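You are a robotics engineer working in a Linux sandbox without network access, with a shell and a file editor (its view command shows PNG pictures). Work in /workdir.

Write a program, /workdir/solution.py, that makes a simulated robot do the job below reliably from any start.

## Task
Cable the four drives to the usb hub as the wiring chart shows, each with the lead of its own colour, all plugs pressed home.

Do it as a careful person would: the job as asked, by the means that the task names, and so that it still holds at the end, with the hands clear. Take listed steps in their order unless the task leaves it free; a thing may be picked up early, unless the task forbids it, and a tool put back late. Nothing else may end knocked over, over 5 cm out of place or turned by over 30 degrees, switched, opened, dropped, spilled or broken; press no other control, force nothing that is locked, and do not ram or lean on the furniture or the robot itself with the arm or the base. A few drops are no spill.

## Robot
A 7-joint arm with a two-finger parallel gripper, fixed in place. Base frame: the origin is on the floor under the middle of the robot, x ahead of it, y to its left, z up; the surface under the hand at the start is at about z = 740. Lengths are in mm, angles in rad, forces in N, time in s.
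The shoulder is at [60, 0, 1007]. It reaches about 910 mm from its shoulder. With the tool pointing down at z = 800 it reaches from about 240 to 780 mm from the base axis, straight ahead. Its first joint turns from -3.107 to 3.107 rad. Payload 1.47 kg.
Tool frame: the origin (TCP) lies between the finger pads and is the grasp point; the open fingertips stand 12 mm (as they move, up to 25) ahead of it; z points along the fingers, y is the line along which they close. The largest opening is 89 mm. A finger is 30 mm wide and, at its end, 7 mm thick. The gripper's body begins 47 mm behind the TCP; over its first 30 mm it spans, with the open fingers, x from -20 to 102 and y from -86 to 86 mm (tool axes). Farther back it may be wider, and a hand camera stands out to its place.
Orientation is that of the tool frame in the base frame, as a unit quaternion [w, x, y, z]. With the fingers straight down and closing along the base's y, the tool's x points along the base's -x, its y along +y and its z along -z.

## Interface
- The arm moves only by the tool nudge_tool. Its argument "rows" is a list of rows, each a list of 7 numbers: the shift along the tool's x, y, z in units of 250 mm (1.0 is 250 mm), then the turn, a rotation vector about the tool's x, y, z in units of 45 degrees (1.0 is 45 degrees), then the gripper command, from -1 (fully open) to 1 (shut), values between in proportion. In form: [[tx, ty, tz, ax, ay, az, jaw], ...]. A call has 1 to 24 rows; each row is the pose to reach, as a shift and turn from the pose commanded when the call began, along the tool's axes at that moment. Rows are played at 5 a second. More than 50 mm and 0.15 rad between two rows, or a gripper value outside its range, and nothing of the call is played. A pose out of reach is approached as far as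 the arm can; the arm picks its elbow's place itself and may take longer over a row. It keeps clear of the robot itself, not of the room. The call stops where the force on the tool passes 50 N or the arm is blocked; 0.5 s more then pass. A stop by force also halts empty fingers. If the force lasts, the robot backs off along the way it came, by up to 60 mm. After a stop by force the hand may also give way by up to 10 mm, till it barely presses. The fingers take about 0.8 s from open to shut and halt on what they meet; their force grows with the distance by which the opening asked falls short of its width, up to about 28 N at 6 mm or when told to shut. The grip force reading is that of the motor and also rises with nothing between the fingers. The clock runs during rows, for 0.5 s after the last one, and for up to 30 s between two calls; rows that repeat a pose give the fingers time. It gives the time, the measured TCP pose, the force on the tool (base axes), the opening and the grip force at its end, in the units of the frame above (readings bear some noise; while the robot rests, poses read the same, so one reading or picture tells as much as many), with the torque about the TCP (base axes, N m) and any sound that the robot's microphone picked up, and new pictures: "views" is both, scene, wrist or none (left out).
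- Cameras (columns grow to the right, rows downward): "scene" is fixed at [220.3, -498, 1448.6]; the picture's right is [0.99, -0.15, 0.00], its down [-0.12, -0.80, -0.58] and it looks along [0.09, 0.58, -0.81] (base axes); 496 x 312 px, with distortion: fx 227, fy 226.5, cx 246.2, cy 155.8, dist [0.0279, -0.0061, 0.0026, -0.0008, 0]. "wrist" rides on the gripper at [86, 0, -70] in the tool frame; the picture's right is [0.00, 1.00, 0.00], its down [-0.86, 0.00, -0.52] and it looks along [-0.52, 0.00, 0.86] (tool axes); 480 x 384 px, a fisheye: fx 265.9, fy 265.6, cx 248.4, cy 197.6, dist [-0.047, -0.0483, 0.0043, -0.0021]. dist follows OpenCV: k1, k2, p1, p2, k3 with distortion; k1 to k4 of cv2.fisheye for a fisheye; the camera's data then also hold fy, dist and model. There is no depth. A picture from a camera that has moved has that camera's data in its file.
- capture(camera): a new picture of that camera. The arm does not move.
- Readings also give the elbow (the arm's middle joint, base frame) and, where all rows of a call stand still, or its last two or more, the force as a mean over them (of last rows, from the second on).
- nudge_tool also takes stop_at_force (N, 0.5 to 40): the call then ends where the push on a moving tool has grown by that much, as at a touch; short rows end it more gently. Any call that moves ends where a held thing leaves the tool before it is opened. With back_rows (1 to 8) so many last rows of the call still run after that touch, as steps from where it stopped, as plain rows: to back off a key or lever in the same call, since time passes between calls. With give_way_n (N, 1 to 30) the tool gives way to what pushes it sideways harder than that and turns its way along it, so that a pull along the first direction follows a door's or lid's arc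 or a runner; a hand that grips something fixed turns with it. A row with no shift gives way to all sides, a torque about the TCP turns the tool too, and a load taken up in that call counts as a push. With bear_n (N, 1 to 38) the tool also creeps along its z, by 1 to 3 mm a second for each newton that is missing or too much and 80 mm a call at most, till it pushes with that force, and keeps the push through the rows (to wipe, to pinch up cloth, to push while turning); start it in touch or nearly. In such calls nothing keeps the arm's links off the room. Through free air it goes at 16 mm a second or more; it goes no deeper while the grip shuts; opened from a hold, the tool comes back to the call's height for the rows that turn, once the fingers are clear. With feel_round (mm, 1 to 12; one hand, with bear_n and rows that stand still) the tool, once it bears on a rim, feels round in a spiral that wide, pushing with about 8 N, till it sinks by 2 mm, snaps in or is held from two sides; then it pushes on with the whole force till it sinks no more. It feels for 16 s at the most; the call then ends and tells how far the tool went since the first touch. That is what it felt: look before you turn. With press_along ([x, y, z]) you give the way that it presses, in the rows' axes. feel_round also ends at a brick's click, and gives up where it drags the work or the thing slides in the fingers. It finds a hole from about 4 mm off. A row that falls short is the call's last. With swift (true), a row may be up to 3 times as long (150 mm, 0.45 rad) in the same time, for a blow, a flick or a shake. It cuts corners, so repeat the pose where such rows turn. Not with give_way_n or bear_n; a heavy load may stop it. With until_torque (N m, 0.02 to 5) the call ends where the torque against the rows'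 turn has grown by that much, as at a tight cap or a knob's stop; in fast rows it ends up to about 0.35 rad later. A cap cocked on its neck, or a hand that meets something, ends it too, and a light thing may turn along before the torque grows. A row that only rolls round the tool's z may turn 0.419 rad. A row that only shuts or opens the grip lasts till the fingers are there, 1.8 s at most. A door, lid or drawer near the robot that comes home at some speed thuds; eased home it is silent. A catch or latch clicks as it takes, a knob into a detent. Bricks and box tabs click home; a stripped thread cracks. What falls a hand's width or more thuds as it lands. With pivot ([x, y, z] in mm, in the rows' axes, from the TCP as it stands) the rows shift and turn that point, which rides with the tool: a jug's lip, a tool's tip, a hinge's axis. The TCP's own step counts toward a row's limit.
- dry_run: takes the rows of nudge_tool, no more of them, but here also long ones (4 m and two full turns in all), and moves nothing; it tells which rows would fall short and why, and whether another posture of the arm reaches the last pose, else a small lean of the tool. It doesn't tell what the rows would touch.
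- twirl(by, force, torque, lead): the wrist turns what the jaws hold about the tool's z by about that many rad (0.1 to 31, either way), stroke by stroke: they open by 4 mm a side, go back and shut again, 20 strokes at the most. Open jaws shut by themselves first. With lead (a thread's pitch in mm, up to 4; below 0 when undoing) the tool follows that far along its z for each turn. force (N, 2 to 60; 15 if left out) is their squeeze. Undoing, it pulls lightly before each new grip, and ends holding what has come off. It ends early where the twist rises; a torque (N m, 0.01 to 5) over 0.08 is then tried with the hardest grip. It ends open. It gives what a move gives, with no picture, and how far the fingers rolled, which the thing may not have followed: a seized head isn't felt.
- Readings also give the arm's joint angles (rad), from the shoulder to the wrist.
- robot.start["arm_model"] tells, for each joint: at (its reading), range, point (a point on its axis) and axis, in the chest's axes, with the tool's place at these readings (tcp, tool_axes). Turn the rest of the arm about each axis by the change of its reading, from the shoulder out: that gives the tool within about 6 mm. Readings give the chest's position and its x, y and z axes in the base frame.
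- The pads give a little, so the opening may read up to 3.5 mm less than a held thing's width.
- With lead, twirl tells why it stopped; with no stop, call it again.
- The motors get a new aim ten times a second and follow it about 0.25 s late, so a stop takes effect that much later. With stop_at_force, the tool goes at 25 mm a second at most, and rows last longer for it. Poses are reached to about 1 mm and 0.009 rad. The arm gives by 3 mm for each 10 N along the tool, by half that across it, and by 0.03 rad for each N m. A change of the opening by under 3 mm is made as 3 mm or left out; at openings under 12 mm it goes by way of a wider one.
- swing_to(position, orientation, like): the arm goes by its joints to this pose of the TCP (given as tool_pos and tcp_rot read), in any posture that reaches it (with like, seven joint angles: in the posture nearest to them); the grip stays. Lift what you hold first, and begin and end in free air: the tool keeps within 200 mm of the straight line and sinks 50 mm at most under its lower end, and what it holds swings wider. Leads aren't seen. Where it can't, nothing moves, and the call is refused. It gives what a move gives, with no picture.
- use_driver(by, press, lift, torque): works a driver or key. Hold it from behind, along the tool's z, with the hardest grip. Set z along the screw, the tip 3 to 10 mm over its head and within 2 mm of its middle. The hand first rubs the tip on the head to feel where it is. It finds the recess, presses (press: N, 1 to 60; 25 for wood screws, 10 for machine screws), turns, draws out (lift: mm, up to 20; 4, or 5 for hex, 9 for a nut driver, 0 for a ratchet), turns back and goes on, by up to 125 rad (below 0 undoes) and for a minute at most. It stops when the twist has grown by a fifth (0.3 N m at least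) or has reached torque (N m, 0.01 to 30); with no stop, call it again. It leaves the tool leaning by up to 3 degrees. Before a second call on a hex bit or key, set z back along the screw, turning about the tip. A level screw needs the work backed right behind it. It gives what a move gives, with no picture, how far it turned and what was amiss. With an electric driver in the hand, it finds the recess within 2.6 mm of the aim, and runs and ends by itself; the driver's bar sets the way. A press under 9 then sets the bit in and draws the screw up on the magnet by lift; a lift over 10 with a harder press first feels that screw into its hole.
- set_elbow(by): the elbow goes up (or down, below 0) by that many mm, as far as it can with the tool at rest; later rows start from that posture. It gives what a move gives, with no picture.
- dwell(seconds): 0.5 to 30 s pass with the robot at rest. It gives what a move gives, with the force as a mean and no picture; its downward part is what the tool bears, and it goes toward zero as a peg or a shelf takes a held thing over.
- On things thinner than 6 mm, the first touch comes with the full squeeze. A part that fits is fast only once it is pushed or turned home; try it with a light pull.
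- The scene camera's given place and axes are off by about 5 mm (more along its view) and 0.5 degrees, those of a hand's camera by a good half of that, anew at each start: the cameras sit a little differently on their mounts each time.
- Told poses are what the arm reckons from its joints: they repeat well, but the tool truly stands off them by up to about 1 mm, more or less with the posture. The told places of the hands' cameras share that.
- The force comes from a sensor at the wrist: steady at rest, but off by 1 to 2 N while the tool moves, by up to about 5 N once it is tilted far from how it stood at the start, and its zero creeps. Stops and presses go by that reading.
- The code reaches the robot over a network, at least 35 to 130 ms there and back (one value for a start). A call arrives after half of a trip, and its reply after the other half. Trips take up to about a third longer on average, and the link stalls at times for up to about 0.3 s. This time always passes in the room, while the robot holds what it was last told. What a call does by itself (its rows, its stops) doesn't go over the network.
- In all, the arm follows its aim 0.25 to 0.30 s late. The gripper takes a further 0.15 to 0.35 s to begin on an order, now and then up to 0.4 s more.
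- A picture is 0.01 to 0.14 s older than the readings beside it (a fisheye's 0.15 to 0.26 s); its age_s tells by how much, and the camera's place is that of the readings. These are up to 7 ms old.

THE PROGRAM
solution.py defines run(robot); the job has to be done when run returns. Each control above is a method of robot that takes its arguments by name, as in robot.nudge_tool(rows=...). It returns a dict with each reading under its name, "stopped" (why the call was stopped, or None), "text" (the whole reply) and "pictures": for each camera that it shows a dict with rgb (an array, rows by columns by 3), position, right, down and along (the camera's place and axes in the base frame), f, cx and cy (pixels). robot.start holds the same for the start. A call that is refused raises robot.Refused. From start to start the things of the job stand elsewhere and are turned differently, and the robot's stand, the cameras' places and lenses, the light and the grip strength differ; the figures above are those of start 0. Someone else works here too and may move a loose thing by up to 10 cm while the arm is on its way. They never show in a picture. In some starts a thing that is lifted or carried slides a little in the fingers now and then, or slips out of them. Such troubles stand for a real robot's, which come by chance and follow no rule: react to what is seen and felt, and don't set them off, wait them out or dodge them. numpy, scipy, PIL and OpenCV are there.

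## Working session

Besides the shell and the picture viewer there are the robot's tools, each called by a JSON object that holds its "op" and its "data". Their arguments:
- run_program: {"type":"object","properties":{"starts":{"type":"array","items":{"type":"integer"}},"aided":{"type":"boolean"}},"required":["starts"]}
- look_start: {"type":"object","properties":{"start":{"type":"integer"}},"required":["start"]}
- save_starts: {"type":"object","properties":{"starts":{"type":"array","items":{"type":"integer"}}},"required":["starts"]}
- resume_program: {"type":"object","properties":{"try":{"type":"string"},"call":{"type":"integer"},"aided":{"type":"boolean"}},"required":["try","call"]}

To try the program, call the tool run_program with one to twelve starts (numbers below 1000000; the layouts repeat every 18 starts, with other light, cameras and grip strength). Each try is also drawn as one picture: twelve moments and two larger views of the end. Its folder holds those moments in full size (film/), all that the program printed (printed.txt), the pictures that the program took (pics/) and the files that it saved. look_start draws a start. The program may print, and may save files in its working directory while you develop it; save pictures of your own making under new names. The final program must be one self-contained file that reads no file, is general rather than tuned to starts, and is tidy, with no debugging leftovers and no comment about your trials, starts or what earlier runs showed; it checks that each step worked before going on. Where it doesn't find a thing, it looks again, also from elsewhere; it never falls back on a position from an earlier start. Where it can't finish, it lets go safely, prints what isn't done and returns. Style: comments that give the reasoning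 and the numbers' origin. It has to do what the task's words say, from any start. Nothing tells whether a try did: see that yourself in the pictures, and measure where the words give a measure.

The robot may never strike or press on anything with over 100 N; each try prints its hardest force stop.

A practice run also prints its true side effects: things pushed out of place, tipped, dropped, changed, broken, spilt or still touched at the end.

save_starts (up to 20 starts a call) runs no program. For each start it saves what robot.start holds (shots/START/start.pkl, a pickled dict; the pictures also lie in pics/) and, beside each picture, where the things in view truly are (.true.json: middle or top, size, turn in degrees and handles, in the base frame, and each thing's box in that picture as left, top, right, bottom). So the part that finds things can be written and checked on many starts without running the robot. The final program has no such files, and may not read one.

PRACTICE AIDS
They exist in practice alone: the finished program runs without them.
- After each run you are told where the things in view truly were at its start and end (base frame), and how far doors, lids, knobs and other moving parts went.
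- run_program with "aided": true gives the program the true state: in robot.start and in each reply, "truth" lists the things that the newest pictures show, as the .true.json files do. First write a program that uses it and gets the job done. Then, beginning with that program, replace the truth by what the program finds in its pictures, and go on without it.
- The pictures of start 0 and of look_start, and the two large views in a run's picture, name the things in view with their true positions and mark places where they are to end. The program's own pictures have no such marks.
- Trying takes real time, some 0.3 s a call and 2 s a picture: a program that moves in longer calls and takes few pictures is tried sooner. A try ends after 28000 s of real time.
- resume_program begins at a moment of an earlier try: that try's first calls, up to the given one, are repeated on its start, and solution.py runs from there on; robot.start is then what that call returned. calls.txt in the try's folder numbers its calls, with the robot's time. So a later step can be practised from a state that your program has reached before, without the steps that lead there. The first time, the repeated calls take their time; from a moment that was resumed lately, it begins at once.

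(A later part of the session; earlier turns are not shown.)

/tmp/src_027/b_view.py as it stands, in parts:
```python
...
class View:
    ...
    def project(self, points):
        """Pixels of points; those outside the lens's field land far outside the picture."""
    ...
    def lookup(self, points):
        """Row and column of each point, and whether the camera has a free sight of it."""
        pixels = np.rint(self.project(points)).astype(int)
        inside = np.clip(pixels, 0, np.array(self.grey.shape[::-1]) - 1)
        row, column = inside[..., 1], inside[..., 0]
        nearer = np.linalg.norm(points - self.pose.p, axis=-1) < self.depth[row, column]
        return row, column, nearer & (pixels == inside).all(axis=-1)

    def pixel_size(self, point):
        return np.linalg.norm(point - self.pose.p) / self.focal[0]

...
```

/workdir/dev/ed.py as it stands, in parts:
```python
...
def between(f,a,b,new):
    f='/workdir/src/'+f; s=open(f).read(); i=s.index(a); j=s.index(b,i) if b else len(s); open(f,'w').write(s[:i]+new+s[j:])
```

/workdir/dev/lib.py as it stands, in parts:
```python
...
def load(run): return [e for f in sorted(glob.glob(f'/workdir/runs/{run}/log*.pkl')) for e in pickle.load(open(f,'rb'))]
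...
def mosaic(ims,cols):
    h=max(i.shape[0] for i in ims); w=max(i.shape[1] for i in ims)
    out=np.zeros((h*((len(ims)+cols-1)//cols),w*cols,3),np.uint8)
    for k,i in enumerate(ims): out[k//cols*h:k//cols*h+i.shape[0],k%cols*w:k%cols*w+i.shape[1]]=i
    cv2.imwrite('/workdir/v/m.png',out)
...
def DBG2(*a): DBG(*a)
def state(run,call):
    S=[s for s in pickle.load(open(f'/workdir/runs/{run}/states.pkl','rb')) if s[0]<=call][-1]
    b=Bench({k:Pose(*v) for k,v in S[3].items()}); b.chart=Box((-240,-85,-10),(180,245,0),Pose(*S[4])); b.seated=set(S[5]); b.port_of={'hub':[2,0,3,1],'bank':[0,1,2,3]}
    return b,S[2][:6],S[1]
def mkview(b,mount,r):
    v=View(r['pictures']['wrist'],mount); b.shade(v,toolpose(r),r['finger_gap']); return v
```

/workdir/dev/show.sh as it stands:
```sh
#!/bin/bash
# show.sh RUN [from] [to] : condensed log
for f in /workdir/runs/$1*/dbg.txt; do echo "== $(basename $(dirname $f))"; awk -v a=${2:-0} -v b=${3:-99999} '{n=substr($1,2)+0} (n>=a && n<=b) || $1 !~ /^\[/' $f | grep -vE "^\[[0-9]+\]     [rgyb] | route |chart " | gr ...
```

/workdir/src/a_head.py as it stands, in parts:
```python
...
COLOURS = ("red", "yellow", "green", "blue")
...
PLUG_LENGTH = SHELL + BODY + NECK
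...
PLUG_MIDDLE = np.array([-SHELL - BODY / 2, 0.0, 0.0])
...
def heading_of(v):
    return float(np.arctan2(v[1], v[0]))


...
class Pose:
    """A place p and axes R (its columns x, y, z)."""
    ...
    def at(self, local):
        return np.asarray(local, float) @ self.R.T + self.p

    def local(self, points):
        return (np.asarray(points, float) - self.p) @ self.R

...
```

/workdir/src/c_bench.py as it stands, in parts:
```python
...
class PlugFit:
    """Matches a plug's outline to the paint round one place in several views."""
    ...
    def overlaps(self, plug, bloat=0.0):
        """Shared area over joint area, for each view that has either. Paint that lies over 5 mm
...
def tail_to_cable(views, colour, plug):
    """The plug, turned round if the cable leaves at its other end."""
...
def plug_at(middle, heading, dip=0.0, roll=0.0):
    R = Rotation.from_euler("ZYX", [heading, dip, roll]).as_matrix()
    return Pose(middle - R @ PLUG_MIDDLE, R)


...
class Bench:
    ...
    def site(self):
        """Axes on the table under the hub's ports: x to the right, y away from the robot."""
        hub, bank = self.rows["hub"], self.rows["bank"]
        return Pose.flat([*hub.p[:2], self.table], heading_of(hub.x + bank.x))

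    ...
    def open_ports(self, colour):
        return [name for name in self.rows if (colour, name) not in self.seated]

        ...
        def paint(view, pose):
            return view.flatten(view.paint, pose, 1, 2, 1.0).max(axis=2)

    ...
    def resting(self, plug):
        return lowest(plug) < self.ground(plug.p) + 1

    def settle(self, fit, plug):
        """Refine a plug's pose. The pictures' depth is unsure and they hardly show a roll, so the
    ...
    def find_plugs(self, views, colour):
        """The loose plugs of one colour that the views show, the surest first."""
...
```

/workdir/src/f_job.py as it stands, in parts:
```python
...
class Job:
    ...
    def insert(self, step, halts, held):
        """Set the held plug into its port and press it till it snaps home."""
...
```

```bash
cd /workdir; cat dev/lib.py; cat dev/fake.py; cat dev/sum.sh; cat dev/sv.py; cat dev/ed.py; ls runs | tail -20; ls runs/029_start10
```

```text
import glob,pickle,time,sys
for f in sorted(glob.glob('/workdir/src/*.py')): exec(compile(open(f).read(),f,'exec'))
np.set_printoptions(precision=1,suppress=True,linewidth=200,legacy='1.25')
def load(run): return [e for f in sorted(glob.glob(f'/workdir/runs/{run}/log*.pkl')) for e in pickle.load(open(f,'rb'))]
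def draw_box(im,v,b,col,sc=1):
    c=b.corners()
    for i in range(8):
        for k in (1,2,4):
            if not i&k:
                p=v.project(np.linspace(c[i],c[i|k],12)); p=p[p[:,0]>-500]
                if len(p)>1: cv2.polylines(im,[(((p+.5)*sc-.5)*16).astype(np.int32)],False,col,1,cv2.LINE_AA,4)
def big(v,sc): return cv2.resize(np.ascontiguousarray(v.rgb[:,:,::-1]),None,fx=sc,fy=sc,interpolation=cv2.INTER_CUBIC)
def mosaic(ims,cols):
    h=max(i.shape[0] for i in ims); w=max(i.shape[1] for i in ims)
    out=np.zeros((h*((len(ims)+cols-1)//cols),w*cols,3),np.uint8)
    for k,i in enumerate(ims): out[k//cols*h:k//cols*h+i.shape[0],k%cols*w:k%cols*w+i.shape[1]]=i
    cv2.imwrite('/workdir/v/m.png',out)
def things(L):
    T={}
    for n,r in L:
        for t in r.get('truth',[]): T[t['name']]=t
    return T
def tpose(t): return Pose.flat([*t['centre'][:2],740],np.radians(t['yaw']))
VERB=False
def DBG(*a):
    if VERB: print(*a)
def toolpose(r): w,*xyz=r['tcp_rot']; return Pose(r['tool_pos'],Rotation.from_quat([*xyz,w]).as_matrix())
def perr(plug,truth,c):
    T=[t for t in truth if t['name']==COLOURS[c]+' usb plug']; m=plug.at([-22,0,0])
    t=min(T,key=lambda t:np.linalg.norm(t['centre']-m))
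    return f"{COLOURS[c][0]} d{m-t['centre']} yaw{(np.degrees(heading_of(plug.y))-t['yaw']+90)%180-90:.0f} dip{np.degrees(np.arcsin(-plug.x[2])):.0f}/{90-t['tilt']} roll{np.degrees(np.arcsin(plug.y[2])):.0f}"
def DBG2(*a): DBG(*a)
def state(run,call):
    S=[s for s in pickle.load(open(f'/workdir/runs/{run}/states.pkl','rb')) if s[0]<=call][-1]
    b=Bench({k:Pose(*v) for k,v in S[3].items()}); b.chart=Box((-240,-85,-10),(180,245,0),Pose(*S[4])); b.seated=set(S[5]); b.port_of={'hub':[2,0,3,1],'bank':[0,1,2,3]}
    return b,S[2][:6],S[1]
def mkview(b,mount,r):
    v=View(r['pictures']['wrist'],mount); b.shade(v,toolpose(r),r['finger_gap']); return v
# smoke test: replays a survey, then runs advance() against a kinematic dummy
exec(open('/workdir/dev/lib.py').read())
for spec in sys.argv[1:]:
    run_,call=spec.split(':'); call=int(call); L=load(run_); b,mount,k=state(run_,call); VERB=False
    V=[mkview(b,mount,r) for n,r in L[k-6:k]]; b.note_prints(V); b.update(V,0); VERB=True
    class R: start=pickle.load(open(f'runs/{run_}/start.pkl','rb'))
    j=Job(R); j.bench=b; j.planner=Planner(j.kinematics,b); t=time.time(); s=j.choose()
    print('=>',spec,COLOURS[s.colour],s.name,s.hold,round(s.cost,1),None if s.away is None else s.away@b.site.R,round(time.time()-t,1))
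    try:
        if s.plug:
            for h in [s.grasp]+j.planner.halts(s)+[s.goal]: print('   ',b.site.local(h.pose.p).round(),h.posture,round(h.cost,1))
        else: j.planner.fetching(s.colour)
    except Trouble as e: print(e)
#!/bin/bash
# one line per step
G="DO|TROUBLE|Error|searched|REFUSED|SURVEY|withdrawn|peck|FETCH" W=200 /workdir/dev/show.sh "$@" | python3 -c "
import sys,re
n=0;old=set()
for l in sys.stdin:
    l=l.strip()
    if 'peck' in l: n+=1; continue
    if n: print(f' p{n}',end=''); n=0
    if l.startswith('=='): print('\n'+l,end=''); old=set()
    elif 'SURVEY' in l:
        s=set(re.findall(r\"'(\w\w)'\",l)); print(''.join(' +'+x for x in s-old)+''.join(' LOST-'+x for x in old-s),end=''); old=s
    elif ' DO ' in l: w=l.split(); print('\n'+w[0],w[2][0]+w[3][0],w[4],w[5] if w[5]!='direct' else '',w[-1],end='')
    else: print(' |',re.sub(r'TROUBLE |the | as on a plug|stopped in row.*|where it had been','',l)[:90],end='')
print()"
# sv.py cols scale RUN:call:side ... : the survey picture nearest to the given side (l, r, L, R = far, c)
exec(open('/workdir/dev/lib.py').read())
ims=[]; cache={}
for spec in sys.argv[3:]:
    run,call,sides=spec.split(':'); run=run if 'start' in run else run.replace('_','_start')
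    L=cache.setdefault(run,None) or load(run); cache[run]=L; b,mount,k=state(run,int(call))
    for s in sides:
        w=b.site.at({'l':(-220,0,300),'r':(220,0,300),'L':(-160,190,300),'R':(160,190,300),'c':(0,-20,380),'C':(0,150,380)}[s])
        n,r=min(L[k-6:k],key=lambda e:np.linalg.norm(e[1]['pictures']['wrist']['position']-w))
        im=cv2.resize(np.ascontiguousarray(r['pictures']['wrist']['rgb'][:300,20:470,::-1]),None,fx=float(sys.argv[2]),fy=float(sys.argv[2]),interpolation=cv2.INTER_CUBIC)
        cv2.putText(im,run[9:]+':'+call,(5,20),0,0.6,(0,0,255),2); ims.append(im)
mosaic(ims,int(sys.argv[1]))
def sub(f,*pairs):
    f='/workdir/src/'+f; s=open(f).read()
    for a,b in zip(pairs[::2],pairs[1::2]):
        assert a in s,(f,a); s=s.replace(a,b)
    open(f,'w').write(s)
def between(f,a,b,new):
    f='/workdir/src/'+f; s=open(f).read(); i=s.index(a); j=s.index(b,i) if b else len(s); open(f,'w').write(s[:i]+new+s[j:])
022_start9
023_start9
024_start6
025_start11
026_start0
026_start5
027_start1
027_start10
027_start11
027_start14
027_start16
027_start6
028_start0
028_start16
029_start1
029_start10
029_start12
029_start14
029_start15
029_start8
calls.txt
dbg.txt
film
film.png
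log_00.pkl
log_01.pkl
log_02.pkl
log_03.pkl
log_04.pkl
log_05.pkl
log_06.pkl
log_07.pkl
log_08.pkl
log_09.pkl
log_10.pkl
log_11.pkl
pics
printed.txt
solution.py
start.pkl
states.pkl
trace.txt
```

```bash
cd /workdir; cat dev/pecks.py; cat dev/show.sh; grep -n -E "SURVEY|^\[[0-9]+\]     [rygb] |DO |TROUBLE|inspected" runs/029_start10/dbg.txt | head -70 | cut -c1-260
```

```text
import glob,re,sys
run,a,b=sys.argv[1],int(sys.argv[2]) if len(sys.argv)>2 else 0,int(sys.argv[3]) if len(sys.argv)>3 else 99999
for f in sorted(glob.glob(f'/workdir/runs/{run}/dbg.txt')):
    print('==',f.split('/')[-2],end='')
    for l in open(f):
        if not l.startswith('[') or not a<=int(l[1:l.index(']')])<=b: continue
        l=re.sub(r'\[ ','[',re.sub(' +',' ',l.strip())); w=l.split()
        if ' DO ' in l and 'Stage' not in l and 'Fetch' not in l: print('\n'+' '.join(w[:5]),end='')
        elif ' peck ' in l: print(f"\n  {w[0]} ({w[2]},{w[3]})",end='')
        elif ' touch ' in l and 'free' in l: print(' T'+re.search(r'touch (\[.*?\])',l)[1],end='')
        elif 'sink' in l: F=re.search(r'\[(-?[\d.]+) (-?[\d.]+) (-?[\d.]+)',l[8:]); print(f" {float(F[3]):.0f}:{w[3]}"+(f"<{float(F[1]):.0f},{float(F[2]):.0f}>" if max(abs(float(F[1])),abs(float(F[2])))>3.4 else '')+('!' if 'True' in l else ''),end='')
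        elif 'twist' in l: print(' t'+w[-1].replace('0.','.'),end='')
        elif w[1].startswith('true'): print(' |',' '.join(w[1:]),end='')
    print()
#!/bin/bash
# show.sh RUN [from] [to] : condensed log
for f in /workdir/runs/$1*/dbg.txt; do echo "== $(basename $(dirname $f))"; awk -v a=${2:-0} -v b=${3:-99999} '{n=substr($1,2)+0} (n>=a && n<=b) || $1 !~ /^\[/' $f | grep -vE "^\[[0-9]+\]     [rgyb] | route |chart " | grep -E "${G:-.}" | sed -E 's/ +/ /g; s/\[ /[/g' | cut -c1-${W:-150}; done
5:[62] SURVEY t 68.1 hub [187.1 393.  788.4] -55.6 bank [298.8 478.9 830.4] []
6:[62]     r [142. -43.   4.] h-82 err[-0.6  0.9  0.9] tdip0 dip-0 roll0 | [104. 263.   4.] h96 err[-0.6 -2.5  0.9] tdip0 dip-0 roll0
7:[62]     y [-181.  -46.    4.] h-76 err[-0.3 -0.7  0.9] tdip0 dip-0 roll0 | [-253.  255.    4.] h105 err[-0.2 -1.8  0.9] tdip0 dip-0 roll0
8:[62]     g [-128.  -35.    4.] h-95 err[-1.3 -0.6  0.9] tdip0 dip-0 roll0 | [-102.  273.    4.] h86 err[ 0.1 -1.9  0.9] tdip0 dip-0 roll0
9:[62]     b [240. -16.   4.] h-75 err[0.1 0.3 0.9] tdip0 dip-0 roll0 | [162. 282.   4.] h104 err[-0.8 -2.1  0.9] tdip0 dip-0 roll0
10:[62] DO blue hub N58/4a0 direct 2.4 way -1
32:[141] SURVEY t 202.7 hub [186.9 393.  788.4] -55.5 bank [298.7 479.2 830.4] ['bh']
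33:[141]     r [142. -43.   4.] h-82 err[-0.3  0.7  0.9] tdip0 dip-0 roll0 | [104. 264.   4.] h96 err[ 0.2 -2.1  0.9] tdip0 dip-0 roll0
34:[141]     y [-181.  -45.    4.] h-77 err[-0.5  0.   0.9] tdip0 dip-0 roll0 | [-254.  256.    4.] h104 err[-0.1 -1.   0.9] tdip0 dip-0 roll0
35:[141]     g [-103.  274.    4.] h86 err[ 0.1 -1.   0.9] tdip0 dip-0 roll0 | [-128.  -35.    4.] h-95 err[-1.3 -0.3  0.9] tdip0 dip-0 roll0
36:[141]     b [226.   2.   4.] h9 err[ 0.5 -0.7 -1.1] tdip8 dip-0 roll0
38:[149]   inspected 2 (0.75, 'err[-0.4 -0.1  0.1] tdip8 dip7 roll0')
39:[149] DO blue bank N45/4a0 direct -7.9 way 1
51:[202] SURVEY t 292.0 hub [186.7 393.6 788.4] -55.3 bank [298.1 479.7 830.4] ['bb', 'bh']
52:[202]     r [142. -43.   4.] h-83 err[-0.9  0.2  0.9] tdip0 dip-0 roll0 | [103. 263.   4.] h97 err[ 0.2 -0.6  0.9] tdip0 dip-0 roll0
53:[202]     y [-181.  -46.    4.] h-77 err[-0.  -0.8  0.9] tdip0 dip-0 roll0 | [-253.  255.    4.] h104 err[-0.6 -0.3  0.9] tdip0 dip-0 roll0
54:[202]     g [-102.  274.    4.] h86 err[-0.1 -0.5  0.9] tdip0 dip-0 roll0 | [-128.  -35.    4.] h-95 err[-1.2 -0.7  0.9] tdip0 dip-0 roll0
55:[202] DO yellow bank N52/4a0 direct 2.8 way 1
70:[271] SURVEY t 419.7 hub [186.7 393.1 788.4] -55.5 bank [298.2 479.7 830.4] ['bb', 'bh', 'yb']
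71:[271]     r [142. -43.   4.] h-82 err[-0.5 -0.   0.9] tdip0 dip-0 roll0 | [102. 261.   4.] h-97 err[2.5 0.8 0.9] tdip0 dip-0 roll0 | [-48. 152.  94.] h104 err[-71.9 172.6  90.9] tdip0 dip-0 roll0
72:[271]     y [-230.   55.    4.] h1 err[ 1.3  0.7 -3.1] tdip15 dip-0 roll0
73:[271]     g [-103.  273.    4.] h86 err[-0.4 -0.5  0.9] tdip0 dip-0 roll0 | [-128.  -35.    4.] h-95 err[-1.4 -0.5  0.9] tdip0 dip-0 roll0
76:[281]   inspected 2 (0.67, 'err[ 1.   0.1 -0.2] tdip15 dip-13 roll-3')
77:[281] DO yellow Stage B-20/4b0 direct -2.2 way 0
87:[337] SURVEY t 549.9 hub [186.8 393.  788.4] -55.5 bank [298.2 479.2 830.4] ['bb', 'bh', 'yb']
88:[337]     r [142. -43.   4.] h-82 err[-0.5  0.3  0.9] tdip0 dip-0 roll0 | [103. 260.   4.] h-68 err[3.4 0.1 0.9] tdip0 dip-0 roll0
89:[337]     y [-31. 110. 126.] h7 err[ -2.4 -25.   12.7] tdip87 dip-27 roll-54
90:[337]     g [-102.  274.    4.] h86 err[-0.3 -1.2  0.9] tdip0 dip-0 roll0 | [-127.  -35.    4.] h-95 err[-1.2 -0.   0.9] tdip0 dip-0 roll0
93:[349]   inspected 2 (0.59, 'err[ -0.1 -30.7   6.5] tdip87 dip-28 roll-60')
94:[349] DO yellow hub N30/18a1 direct -7.2 way 1
101:[378] TROUBLE the fingers are 3 mm apart, not 6 mm as on a plug 
102:[400] SURVEY t 648.1 hub [186.9 393.3 788.4] -55.5 bank [298.3 479.7 830.4] ['bb', 'bh', 'yb']
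103:[400]     r [102. 264.   4.] h97 err[ 0.2 -0.6  0.9] tdip0 dip-0 roll0 | [142. -43.   4.] h-82 err[-0.4  0.1  0.9] tdip0 dip-0 roll0
104:[400]     g [-103.  273.    4.] h86 err[-0.2 -0.4  0.9] tdip0 dip-0 roll0 | [-128.  -34.    4.] h-95 err[-1.8 -0.6  0.9] tdip0 dip-0 roll0
105:[400] DO yellow Fetch - fetch way 0
107:[430] SURVEY t 722.6 hub [186.6 393.1 788.4] -55.4 bank [298.1 479.2 830.4] ['bb', 'bh', 'yb']
108:[430]     r [142. -44.   4.] h-82 err[-0.3  0.6  0.9] tdip0 dip-0 roll0 | [104. 264.   4.] h96 err[ 0.1 -1.5  0.9] tdip0 dip-0 roll0
109:[430]     y [-147.  101.    4.] h-70 err[-0.5  0.7 -1.1] tdip0 dip-0 roll0
110:[430]     g [-102.  275.    4.] h89 err[ 0.1 -0.3  0.9] tdip0 dip-0 roll0 | [-128.  -36.    4.] h-98 err[-0.  -0.5  0.9] tdip0 dip-0 roll0
114:[441]   inspected 2 (0.71, 'err[-0.4  0.5 -0.1] tdip0 dip0 roll-8')
115:[441] DO red Stage B0/4a0 direct 6.5 way 0
123:[484] SURVEY t 830.7 hub [186.6 393.1 788.4] -55.4 bank [298.  479.3 830.4] ['bb', 'bh', 'yb']
124:[484]     r [133. -65.   4.] h-111 err[-0.1  0.2  0.9] tdip0 dip-0 roll0 | [220. 223.   4.] h81 err[ 0.2 -0.2  0.9] tdip0 dip-0 roll0 | [-48. 153.  99.] h100 err[ -26.5   93.8 -275.6] tdip0 dip3 roll87
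125:[484]     y [-146.  101.    4.] h-70 err[-0.6  1.  -1.1] tdip0 dip-0 roll0
126:[484]     g [-127.  -35.    4.] h-98 err[-0.2 -0.1  0.9] tdip0 dip-0 roll0 | [-102.  274.    4.] h-97 err[0.9 0.4 0.9] tdip0 dip-0 roll0
129:[494]   inspected 2 (0.59, 'err[-0.6  0.8 -0.3] tdip0 dip0 roll-7')
130:[494] DO red hub N58/4a0 direct 3.0 way -1
169:[605] SURVEY t 1019.4 hub [186.9 393.1 788.4] -55.4 bank [298.6 479.3 830.4] ['bb', 'bh', 'rh', 'yb']
170:[605]     r [268.  -2.   4.] h180 err[ 0.4  0.5 -1.1] tdip7 dip-0 roll0
171:[605]     y [-146.  101.    4.] h-70 err[-0.7  2.  -1.1] tdip0 dip-0 roll0
172:[605]     g [-127.  -35.    4.] h-98 err[-0.5  0.2  0.9] tdip0 dip-0 roll0 | [-101.  275.    4.] h89 err[ 0.3 -1.4  0.9] tdip0 dip-0 roll0
175:[615]   inspected 2 (0.71, 'err[ 1.  -0.1  0.1] tdip7 dip-5 roll-2')
178:[624]   inspected 2 (0.71, 'err[-0.3  1.5 -0.2] tdip0 dip0 roll-6')
179:[624] DO red Stage B15/4b0 direct -1.7 way 0
188:[678] SURVEY t 1159.7 hub [187.  393.3 788.4] -55.4 bank [298.4 479.3 830.4] ['bb', 'bh', 'rh', 'yb']
189:[678]     y [-147.  101.    4.] h-70 err[-1.1  1.3 -1.1] tdip0 dip-0 roll0 | [-52. 103.  82.] h-107 err[ 23.5 -24.3 -26.7] tdip88 dip14 roll-22
190:[678]     g [-101.  275.    4.] h89 err[ 0.8 -0.8  0.9] tdip0 dip-0 roll0 | [-128.  -35.    4.] h-98 err[-0.6 -0.2  0.9] tdip0 dip-0 roll0
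191:[693] SURVEY t 1188.5 hub [186.8 393.3 788.4] -55.6 bank [298.3 479.7 830.4] ['bb', 'bh', 'rh', 'yb']
192:[693]     r [210.  45.  10.] h173 err[2.2 1.8 4.7] tdip-1 dip-31 roll0
193:[693]     y [-147.  101.    4.] h-71 err[-0.7  0.9 -1.1] tdip0 dip-0 roll0
194:[693]     g [-102.  275.    4.] h89 err[ 0.8 -0.4  0.9] tdip0 dip-0 roll0 | [-127.  -35.    4.] h-98 err[-1.  -0.3  0.9] tdip0 dip-0 roll0
195:[704]   inspected 2 (0.73, 'err[-0.   2.3  0.1] tdip-1 dip-5 roll-0')
198:[713]   inspected 2 (0.72, 'err[-0.1  0.8 -0.6] tdip0 dip-0 roll-5')
199:[713] DO red bank B40/4a0 direct -5.8 way -1
269:[853] TROUBLE the fingers are 0 mm apart, not 16 mm as on a plug 
271:[879] SURVEY t 1444.6 hub [187.1 393.1 788.4] -55.6 bank [298.5 479.3 830.4] ['bb', 'bh', 'rh', 'yb']
272:[879]     y [-147.  101.    4.] h-70 err[-0.8  1.2 -1.1] tdip0 dip-0 roll0 | [-33. 114. 126.] h-161 err[  9.  -10.6  26.3] tdip87 dip16 roll-7
273:[879]     g [-128.  -36.    4.] h-98 err[-0.7 -0.2  0.9] tdip0 dip-0 roll0 | [-102.  275.    4.] h89 err[ 0.5 -0.6  0.9] tdip0 dip-0 roll0
274:[879]     b [ 51. 122. 103.] h156 err[15.1  3.5  9.7] tdip88 dip30 roll3
278:[892]   inspected 2 (0.71, 'err[ 0.1  0.8 -0.7] tdip0 dip-0 roll-4')
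```

```bash
cd /workdir; export OMP_NUM_THREADS=1; cat > dev/t_dir.py <<'EOF'
exec(open('/workdir/dev/lib.py').read())
L=load('029_start10'); ims=[]
for call,c,pl,h in ((271,1,(-230,55,4),181),(605,0,(268,-2,4),0),(271,0,(102,261,4),97)):
    b,mount,k=state('029_start10',call)
    V=[mkview(b,mount,r) for n,r in L[k-6:k]]
    p=b.site.at(pl); plug=plug_at(p,heading_of(b.site.x)+np.radians(h))
    for v in V:
        px=v.project(p)
        im=np.zeros((200,200,3),np.uint8); im2=im.copy()
        if px[0]>-100:
            M=np.float32([[2,0,100-2*px[0]],[0,2,100-2*px[1]]])
            im=cv2.warpAffine(np.ascontiguousarray(v.rgb[:,:,::-1]),M,(200,200),flags=cv2.INTER_CUBIC)
            im2=cv2.warpAffine(np.uint8(np.dstack([v.cable[...,c]*120,v.cable[...,c]*120,v.paint[...,c]*255])),M,(200,200),flags=cv2.INTER_NEAREST)
            for pose,col in ((plug,(0,255,0)),(Pose(plug.at(2*PLUG_MIDDLE),plug.R*[-1,-1,1]),(255,0,255))):
                pts=pose.at([(-x,0,0) for x in np.arange(40,58,2)])
                for q in v.project(pts): cv2.circle(im2,tuple(np.int32(M@[*q,1]).tolist()),1,col,-1)
        ims.append(np.vstack([im,im2]))
mosaic(ims,6)
print([t for t in L[k-1][1]['truth'] if 'plug' in t['name']][:2])
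EOF
python3 dev/t_dir.py
```

```text
[{'name': 'red usb plug', 'centre': [238.0, 253.0, 744.0], 'size': [16.0, 9.0, 44.0], 'yaw': -44.0, 'tilt': 90, 'foot_top_z': [740.0, 749.0]}, {'name': 'red usb plug', 'centre': [452.0, 477.0, 744.0], 'size': [16.0, 9.0, 44.0], 'yaw': -44.0, 'tilt': 90, 'foot_top_z': [740.0, 749.0]}]
```

View /workdir/v/m.png

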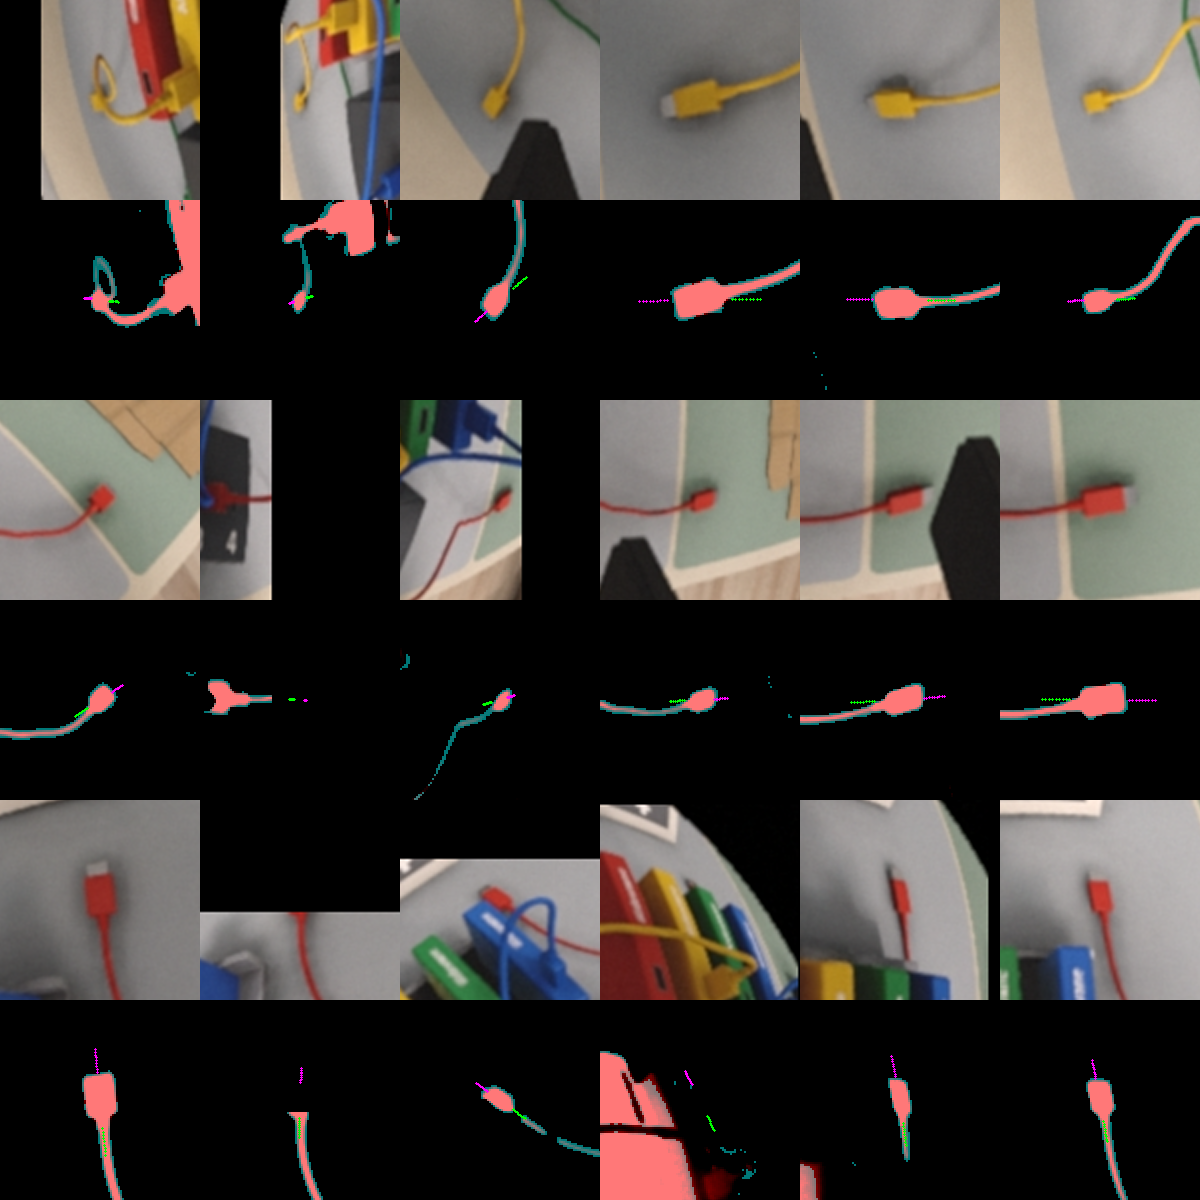

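```bash
cd /workdir; export OMP_NUM_THREADS=1; rm -rf /tmp/src_029; cp -r src /tmp/src_029; python3 - <<'EOF'
import sys; sys.path.insert(0,'dev')
from ed import *
between('c_bench.py','def tail_to_cable','def lowest','''def tail_to_cable(views, colour, plug):
    """The plug, turned round if the cable leaves at its other end."""
    distances = [cv2.distanceTransform(np.uint8(~view.cable[..., colour] | view.alike[..., colour]), cv2.DIST_L2, 3) for view in views]

    def bareness(pose):
        """How far (mm) the nearest piece of cable is from the line behind the tail."""
        points, gaps = pose.at([(-x, 0, 0) for x in np.arange(PLUG_LENGTH, PLUG_LENGTH + 16, 2)]), [[6.0] * 4]     # unseen: neither near nor far
        for view, distance in zip(views, distances):
            row, column, seen = view.lookup(points)
            gaps.append(np.minimum(distance[row, column] * view.pixel_size(pose.p), 12)[seen & ~view.alike[row, column, colour]])
        return np.concatenate(gaps).mean()

    DBG2('   ends', [round(bareness(p), 1) for p in (plug, Pose(plug.at(2 * PLUG_MIDDLE), plug.R * [-1, -1, 1]))])
    return min(plug, Pose(plug.at(2 * PLUG_MIDDLE), plug.R * [-1, -1, 1]), key=bareness)


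''')
EOF
cat > dev/t_det.py <<'EOF'
# detections of all surveys: overlap, views, error to the truth, the ends' bareness, overlap when flipped
exec(open('/workdir/dev/lib.py').read())
out=[]
for run in sys.argv[2:]:
    L=load(run); done=[]
    for S in pickle.load(open(f'runs/{run}/states.pkl','rb')):
        b,mount,k=state(run,S[0]); b.port_of=S[6]
        V=[mkview(b,mount,r) for n,r in L[k-6:k]]
        T=[t for n,r in L[k-6:k] for t in r.get('truth') or []]
        for c in range(4):
            if not b.open_ports(c): continue
            if len(b.open_ports(c))==2 and S[0]%3: continue
            for p in b.find_plugs(V,c):
                m=p.at(PLUG_MIDDLE); fit=PlugFit(V,c,m); ov=fit.overlaps(p)
                E=[]; DBG2=lambda *a: E.append(a[1]) if 'ends' in a[0] else None
                tail_to_cable(V,c,p); DBG2=lambda *a: None
                same=b.settle(fit,p); fl=b.settle(fit,Pose(p.at(2*PLUG_MIDDLE),p.R*[-1,-1,1]))
                e=min([np.linalg.norm(t['centre']-m) for t in T if t['name']==COLOURS[c]+' usb plug'],default=999)
                print(run[:3]+run[9:],S[0],COLOURS[c][0],len(b.open_ports(c)),*b.site.local(m).round().astype(int),round(np.degrees(heading_of(p.x@b.site.R))),'rest',int(b.resting(p)),'err',round(e),'ov',round(same.overlap,2),same.views,'flip',round(fl.overlap,2),'ends',*E[0],flush=True,file=open(sys.argv[1],'a'))
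EOF
rm -f /tmp/detA /tmp/detB; (timeout 560 python3 dev/t_det.py /tmp/detA 029_start10 029_start12 029_start14 &  timeout 560 python3 dev/t_det.py /tmp/detB 029_start1 029_start8 029_start15 028_start0 028_start16; wait); wc -l /tmp/detA /tmp/detB
```

```text
  179 /tmp/detA
   91 /tmp/detB
  270 total
```

```bash
cd /workdir; dev/sum.sh 029 | cut -c1-230
```

```text
== 029_start1
[66] bh N58/4a0  -1 p1 +bh
[144] bb N45/4a0  1 p1 +bb
[204] yb N52/4a0  1 p1 +yb
[284] yh N52/4a0  -1 | [311] put back no free way was found for arm | [312] a pose was not reached
[342] yh N68/8a0  -1 p1 +yh
[405] gS B-20/4a0  0
[453] gh N45/4a0  1 p1 +gh
[547] gF - fetch 0 | [547] FETCH green 5.6 [-168.7 -116.4 25.5] [-152. -0.9 102. ] | [578] searched bank [0.5 -0.5 0. ] 11
[584] gb N22/15a0  1 p1 | [645] searched hub [-0.4 0.8 0. ] 11 +gb
[645] rS B0/4b0  0
[688] rh N52/4a0  -1 p1 | [769] searched hub [0.3 -0.6 0. ] 11 +rh
[780] rb N58/4a0  1 | [805] red lead was not lifted (
[836] rb N58/8a0  1 | [860] red lead was not lifted ( | [883] searched hub [0.1 0.5 0. ] 9
[892] rb N58/8a0  1 p1 +rb
== 029_start10
[62] bh N58/4a0  -1 p1 +bh
[149] bb N45/4a0  1 p1 +bb
[202] yb N52/4a0  1 p1 +yb
[281] yS B-20/4b0  0 | [315] withdrawn: held down [-0.1 0.4 0.5] [-231.8 12.1 72.8] | [318] withdrawn: held down [-0.7 -0.6 0.4] [-231.4 12.2 71.9]
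[349] yh N30/18a1  1 | [378] fingers are 3 mm apart, not 6 mm
[400] yF - fetch 0 | [400] FETCH yellow 1.8 [-162. 37.9 37.5] [-208.7 111.6 144. ]
[441] rS B0/4a0  0
[494] rh N58/4a0  -1 p2 +rh
[624] rS B15/4b0  0
[713] rb B40/4a0  -1 p6 | [853] fingers are 0 mm apart, not 16 mm
[892] rF - fetch 0 | [892] red lead cannot be taken
[923] gS B15/4a0  0
[990] gh N45/4a0  1 p1 +gh
[1090] gF - fetch 0 | [1090] FETCH green 7.0 [-61.7 -18.8 123. ] [172.3 -4.9 102. ]
[1154] gb N45/21a3  1 | [1179] fingers are 0 mm apart, not 6 mm
[1228] yh B30/4b0  -1 | [1255] put back a move ended early ( | [1256] a move ended early ( | [1288] inspect a pose is out of reach
[1302] rF - fetch 0 | [1302] FETCH red 9.0 [-27. 51.3 90.4] [-76.6 -1.6 102. ] | [1345] inspect a pose is out of reach
[1364] gb N58/4a0  -1 | [1390] fingers are 0 mm apart, not 6 mm | [1420] inspect a pose is out of reach
[1434] gb N48/8a0  -1 | [1459] fingers are 8 mm apart, not 6 mm
[1513] gb N60/24a3  1 | [1530] hand met something | [1565] inspect a pose is out of reach
[1577] yF - fetch 0 | [1577] FETCH yellow 7.0 [-114.7 91.8 49.9] [-140.6 112.2 144. ] | [1584] yellow cable was missed | [1607] searched hub [-0.3 -0.3 0. ] 11
[1645] rF - fetch 0 | [1645] FETCH red 5.0 [-52.9 40.7 102.1] [173.2 -1.7 102. ]
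[1725] gS B15/7a3  0 | [1790] searched hub [-0.4 0.7 0. ] 12
[1809] gF - fetch 0 | [1809] FETCH green 5.7 [-156.2 -20. 25.5] [-146.2 -5. 102. ] | [1812] hand met something | [1851] inspect a pose is out of reach
[1863] gS B15/4b0  0 | [1879] fingers are 0 mm apart, not 16 mm | [1898] searched hub [0. 0. 0.] 11 | [1910] inspect a pose is out of reach
[1915] yF - fetch 0 | [1915] FETCH yellow 6.9 [-97. 108.7 92.5] [-99. 112.5 144. ] | [1922] a move ended early (
[1977] gS B30/4b0  0
[2066] yh N45/21a0  -1 | [2080] yellow plug was not  seen | [2085] look (array([-181., -42., 300.]), 90, 30) a pose was not reached | [2086] look (array([-183.4, 203.1, 300. ]), 90, 15) a pose was not reached
[2125] gS B0/4b0  0
[2205] gS B0/4a0  0
[2283] gS B15/4a0  0
[2372] rF - fetch 0 | [2372] FETCH red 5.2 [127.6 46.5 29.4] [195. -1.7 102. ] | [2381] red cable was missed
[2431] rb B30/4a0  -1 | [2444] hand met something
[2491] rS B-20/4a0  0 | [2512] fingers are 0 mm apart, not 16 mm
[2571] rS B-20/4b0  0 | [2581] hand met something
[2643] gF - fetch 0 | [2643] FETCH green 4.1 [-145.1 -17.2 25.5] [-145.6 -4.8 102. ] | [2651] hand met something
[2692] yF - fetch 0 | [2692] yellow lead cannot be taken
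[2732] gS B-20/4a0  0
[2814] rb N52/4a0  -1 | [2833] fingers are 2 mm apart, not 6 mm | [2855] searched hub [-9.3 -29.1 0. ] 15
[2890] gS B-20/4b0  0 | [2919] look (array([-220., 0., 300.]), 90, 30) a pose was not reached | [2933] searched hub [-0.1 0.3 0. ] 9
== 029_start12
[64] bh N58/4a0  -1 p1 +bh
[138] bb N45/4a0  1 p1 +bb
[198] yb N52/4a0  1 p1 +yb
[280] yh N30/18a0  -1 p1 +yh
[339] rS B0/4a0  0
[385] rh N58/4a0  -1 p1 +rh
[463] rb N52/4a0  -1 p3 | [561] withdrawn: held down [2.8 -2. -2. ] [-105.2 113.9 205.6] +rb
[582] gS B15/4a0  0
[626] gh N45/4a0  1 p1 +gh
[710] gb N30/18a0  1 p1 +gb
== 029_start14
[70] yb N45/4a0  1 | [96] yellow lead was not lifted (
[123] bh N45/4a0  -1 | [178] blue plug slipped: fingers are 4 mm apart
[202] bh N48/8a0  -1 p1 +bh
[278] bb N15/12a0  1 p1 +bb
[332] yb N52/4a0  1 p1 +yb
[419] yh N30/18a0  -1 p1 +yh
[476] rS B0/4a0  0
[523] rh N52/4a0  -1 p1 +rh
[611] rb N0/4a0  -1 p6 | [778] red plug did not go home
[809] rb N15/12a0  -1 | [829] a move ended early (
[857] rS B-20/7a3  0
[907] rb N15/12a0  -1 p1 +rb
[982] gS B0/4a0  0
[1029] gh N52/4a0  1 | [1051] green lead was not lifted (
[1079] gh N45/4a0  1 | [1153] green plug slipped: fingers are 4 mm apart
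[1182] gh N68/8a0  -1 p1 +gh
[1282] gb N30/18a3  1 p1 | [1344] searched hub [0. 0.1 0. ] 11 | [1344] searched bank [-0.4 0.2 0. ] 11 +gb
== 029_start15
[64] bh N58/4a0  -1 p1 +bh
[140] bb N45/4a0  1 p1 +bb
[194] yb N52/4a0  1 p1 +yb
[272] yh N38/20a0  -1 p1 +yh
[324] gh N45/4a0  1 p1 +gh
[404] gb N38/20a0  -1 p1 +gb
[463] rS B15/4a0  0
[506] rh N58/4a0  -1 p1 +rh | [580] inspect a pose is out of reach
[580] rb N52/4a0  -1 p1 +rb
== 029_start8
[63] bh N58/4a0  -1 p1 +bh
[143] bb N45/4a0  1 p6 | [334] blue plug did not go home
[362] bb N45/21a0  1 p1 +bb
[441] yb N52/4a0  1 p5 +yb
[625] yh N22/15a3  -1 p1 +yh
[695] gh N45/4a0  1 p1 +gh
[771] gb N38/20a0  1 p1 +gb
[842] rS B0/4a0  0
[886] rh N58/4a0  -1 p1 +rh
[961] rb N58/8a0  -1 p1 | [1007] look (array([-160., 190., 300.]), 90, 15) a pose was not reached | [1008] look (array([0., 150., 380.]), 90, 15) a pose was not reached | [1009] look (array([160., 190., 300.]), 90, 15) a pose was 
```

```bash
cd /workdir; cat /tmp/detA /tmp/detB > /tmp/det; echo false; awk '$12>8' /tmp/det | head -50; echo true-not-on-table;  awk '$12<=8 && ($10==0 || $7>25)' /tmp/det | head -30; echo doubtful-dir; awk '$12<=8 && ($19>$20-2 || $17>$14)' /tmp/det | head -40
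```

```text
false
02910 969 r 1 -49 156 94 107 rest 1 err 44 ov 0.65 2 flip 0.63 ends 1.5 6.0
02910 969 g 2 -158 107 4 -59 rest 1 err 123 ov 0.69 4 flip 0.66 ends 0.6 7.6
02910 1073 g 1 -114 43 13 56 rest 1 err 10 ov 0.74 3 flip 0.69 ends 2.7 6.9
02910 1121 y 1 -49 104 86 176 rest 0 err 38 ov 0.74 3 flip 0.68 ends 2.1 4.7
02910 1207 y 1 -48 93 70 -158 rest 0 err 53 ov 0.81 1 flip 0.83 ends 2.9 9.0
02910 1555 y 1 -81 92 4 -102 rest 1 err 10 ov 0.65 3 flip 0.63 ends 2.7 5.7
02910 1679 y 1 -80 82 4 -89 rest 1 err 12 ov 0.72 4 flip 0.65 ends 1.3 4.8
02910 1695 y 1 -82 83 4 -92 rest 1 err 12 ov 0.75 3 flip 0.66 ends 1.7 6.2
02910 1776 r 1 -45 153 94 107 rest 1 err 172 ov 0.7 1 flip 0.73 ends 1.4 6.0
02910 1776 y 1 -79 84 4 -97 rest 1 err 13 ov 0.72 4 flip 0.64 ends 2.2 6.6
02910 1790 r 1 -47 151 94 107 rest 1 err 172 ov 0.75 2 flip 0.73 ends 1.2 6.0
02910 1837 y 1 -79 85 4 71 rest 1 err 13 ov 0.66 4 flip 0.71 ends 5.4 6.0
02910 2340 r 1 116 31 4 -14 rest 1 err 9 ov 0.68 5 flip 0.67 ends 3.4 6.5
02910 2855 r 1 -63 155 94 -83 rest 1 err 182 ov 0.67 2 flip 0.72 ends 1.2 6.0
02912 270 r 2 -50 157 94 102 rest 1 err 212 ov 0.73 2 flip 0.66 ends 1.2 6.0
true-not-on-table
02910 969 r 1 -46 105 105 -87 rest 0 err 8 ov 0.67 3 flip 0.46 ends 1.9 9.3
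02910 1058 y 1 -109 59 19 6 rest 0 err 4 ov 0.73 5 flip 0.64 ends 0.7 8.5
02910 1073 y 1 -108 59 18 6 rest 0 err 3 ov 0.75 5 flip 0.66 ends 0.8 8.1
02910 1121 g 1 13 22 67 -156 rest 1 err 3 ov 0.72 4 flip 0.62 ends 0.6 7.3
02910 1135 g 1 13 22 68 -156 rest 1 err 3 ov 0.75 4 flip 0.63 ends 0.7 7.5
02910 1207 g 1 -15 20 60 18 rest 1 err 4 ov 0.67 5 flip 0.72 ends 4.2 4.2
02910 1278 g 1 -11 19 58 -171 rest 1 err 2 ov 0.75 5 flip 0.62 ends 0.7 7.8
02910 1335 r 1 -24 41 59 67 rest 0 err 8 ov 0.66 5 flip 0.71 ends 4.3 9.0
02910 1335 g 1 0 -8 65 -150 rest 1 err 1 ov 0.66 4 flip 0.61 ends 1.0 7.5
02910 1420 y 1 -82 92 9 -104 rest 0 err 6 ov 0.69 3 flip 0.64 ends 4.0 7.8
02910 1420 g 1 0 -7 64 -151 rest 1 err 1 ov 0.81 3 flip 0.7 ends 1.3 6.5
02910 1484 r 1 -30 40 52 -135 rest 1 err 3 ov 0.7 6 flip 0.62 ends 3.1 6.7
02910 1484 g 1 0 -5 64 -147 rest 1 err 1 ov 0.8 3 flip 0.66 ends 2.0 7.8
02910 1555 r 1 -29 39 52 -135 rest 1 err 3 ov 0.7 6 flip 0.63 ends 3.1 7.1
02910 1555 g 1 2 1 65 -163 rest 1 err 2 ov 0.71 3 flip 0.67 ends 1.2 7.5
02910 1607 r 1 -29 39 52 -134 rest 1 err 2 ov 0.72 5 flip 0.65 ends 2.3 6.2
02910 1607 g 1 1 1 65 -161 rest 1 err 2 ov 0.78 3 flip 0.74 ends 1.3 6.8
02910 1679 g 1 17 9 87 166 rest 0 err 1 ov 0.75 4 flip 0.69 ends 1.0 9.2
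02910 1695 g 1 17 9 88 166 rest 0 err 1 ov 0.79 5 flip 0.7 ends 0.6 9.4
doubtful-dir
02910 693 r 1 210 45 10 173 rest 1 err 6 ov 0.76 5 flip 0.69 ends 0.5 1.7
02910 1207 g 1 -15 20 60 18 rest 1 err 4 ov 0.67 5 flip 0.72 ends 4.2 4.2
02910 1335 r 1 -24 41 59 67 rest 0 err 8 ov 0.66 5 flip 0.71 ends 4.3 9.0
02910 1776 r 1 110 34 4 147 rest 1 err 2 ov 0.66 5 flip 0.67 ends 2.4 9.4
02910 1790 r 1 113 32 4 -9 rest 1 err 6 ov 0.62 5 flip 0.68 ends 4.0 6.0
02910 2036 r 1 115 32 7 -25 rest 1 err 8 ov 0.68 5 flip 0.66 ends 4.3 4.3
02910 2171 r 1 115 32 4 -17 rest 1 err 8 ov 0.68 5 flip 0.67 ends 6.7 6.0
02910 2249 r 1 115 31 4 -17 rest 1 err 8 ov 0.67 5 flip 0.67 ends 6.1 5.4
02910 2327 r 1 115 31 4 -17 rest 1 err 8 ov 0.67 5 flip 0.67 ends 6.3 5.5
02910 2465 r 1 115 38 4 -6 rest 1 err 7 ov 0.69 4 flip 0.7 ends 5.0 7.5
02910 2537 r 1 114 42 4 -4 rest 1 err 7 ov 0.68 5 flip 0.69 ends 5.1 7.4
02910 2672 r 1 115 40 4 -4 rest 1 err 8 ov 0.68 5 flip 0.69 ends 4.3 7.3
0291 334 y 1 -114 35 22 -150 rest 1 err 1 ov 0.65 6 flip 0.66 ends 0.5 1.4
```

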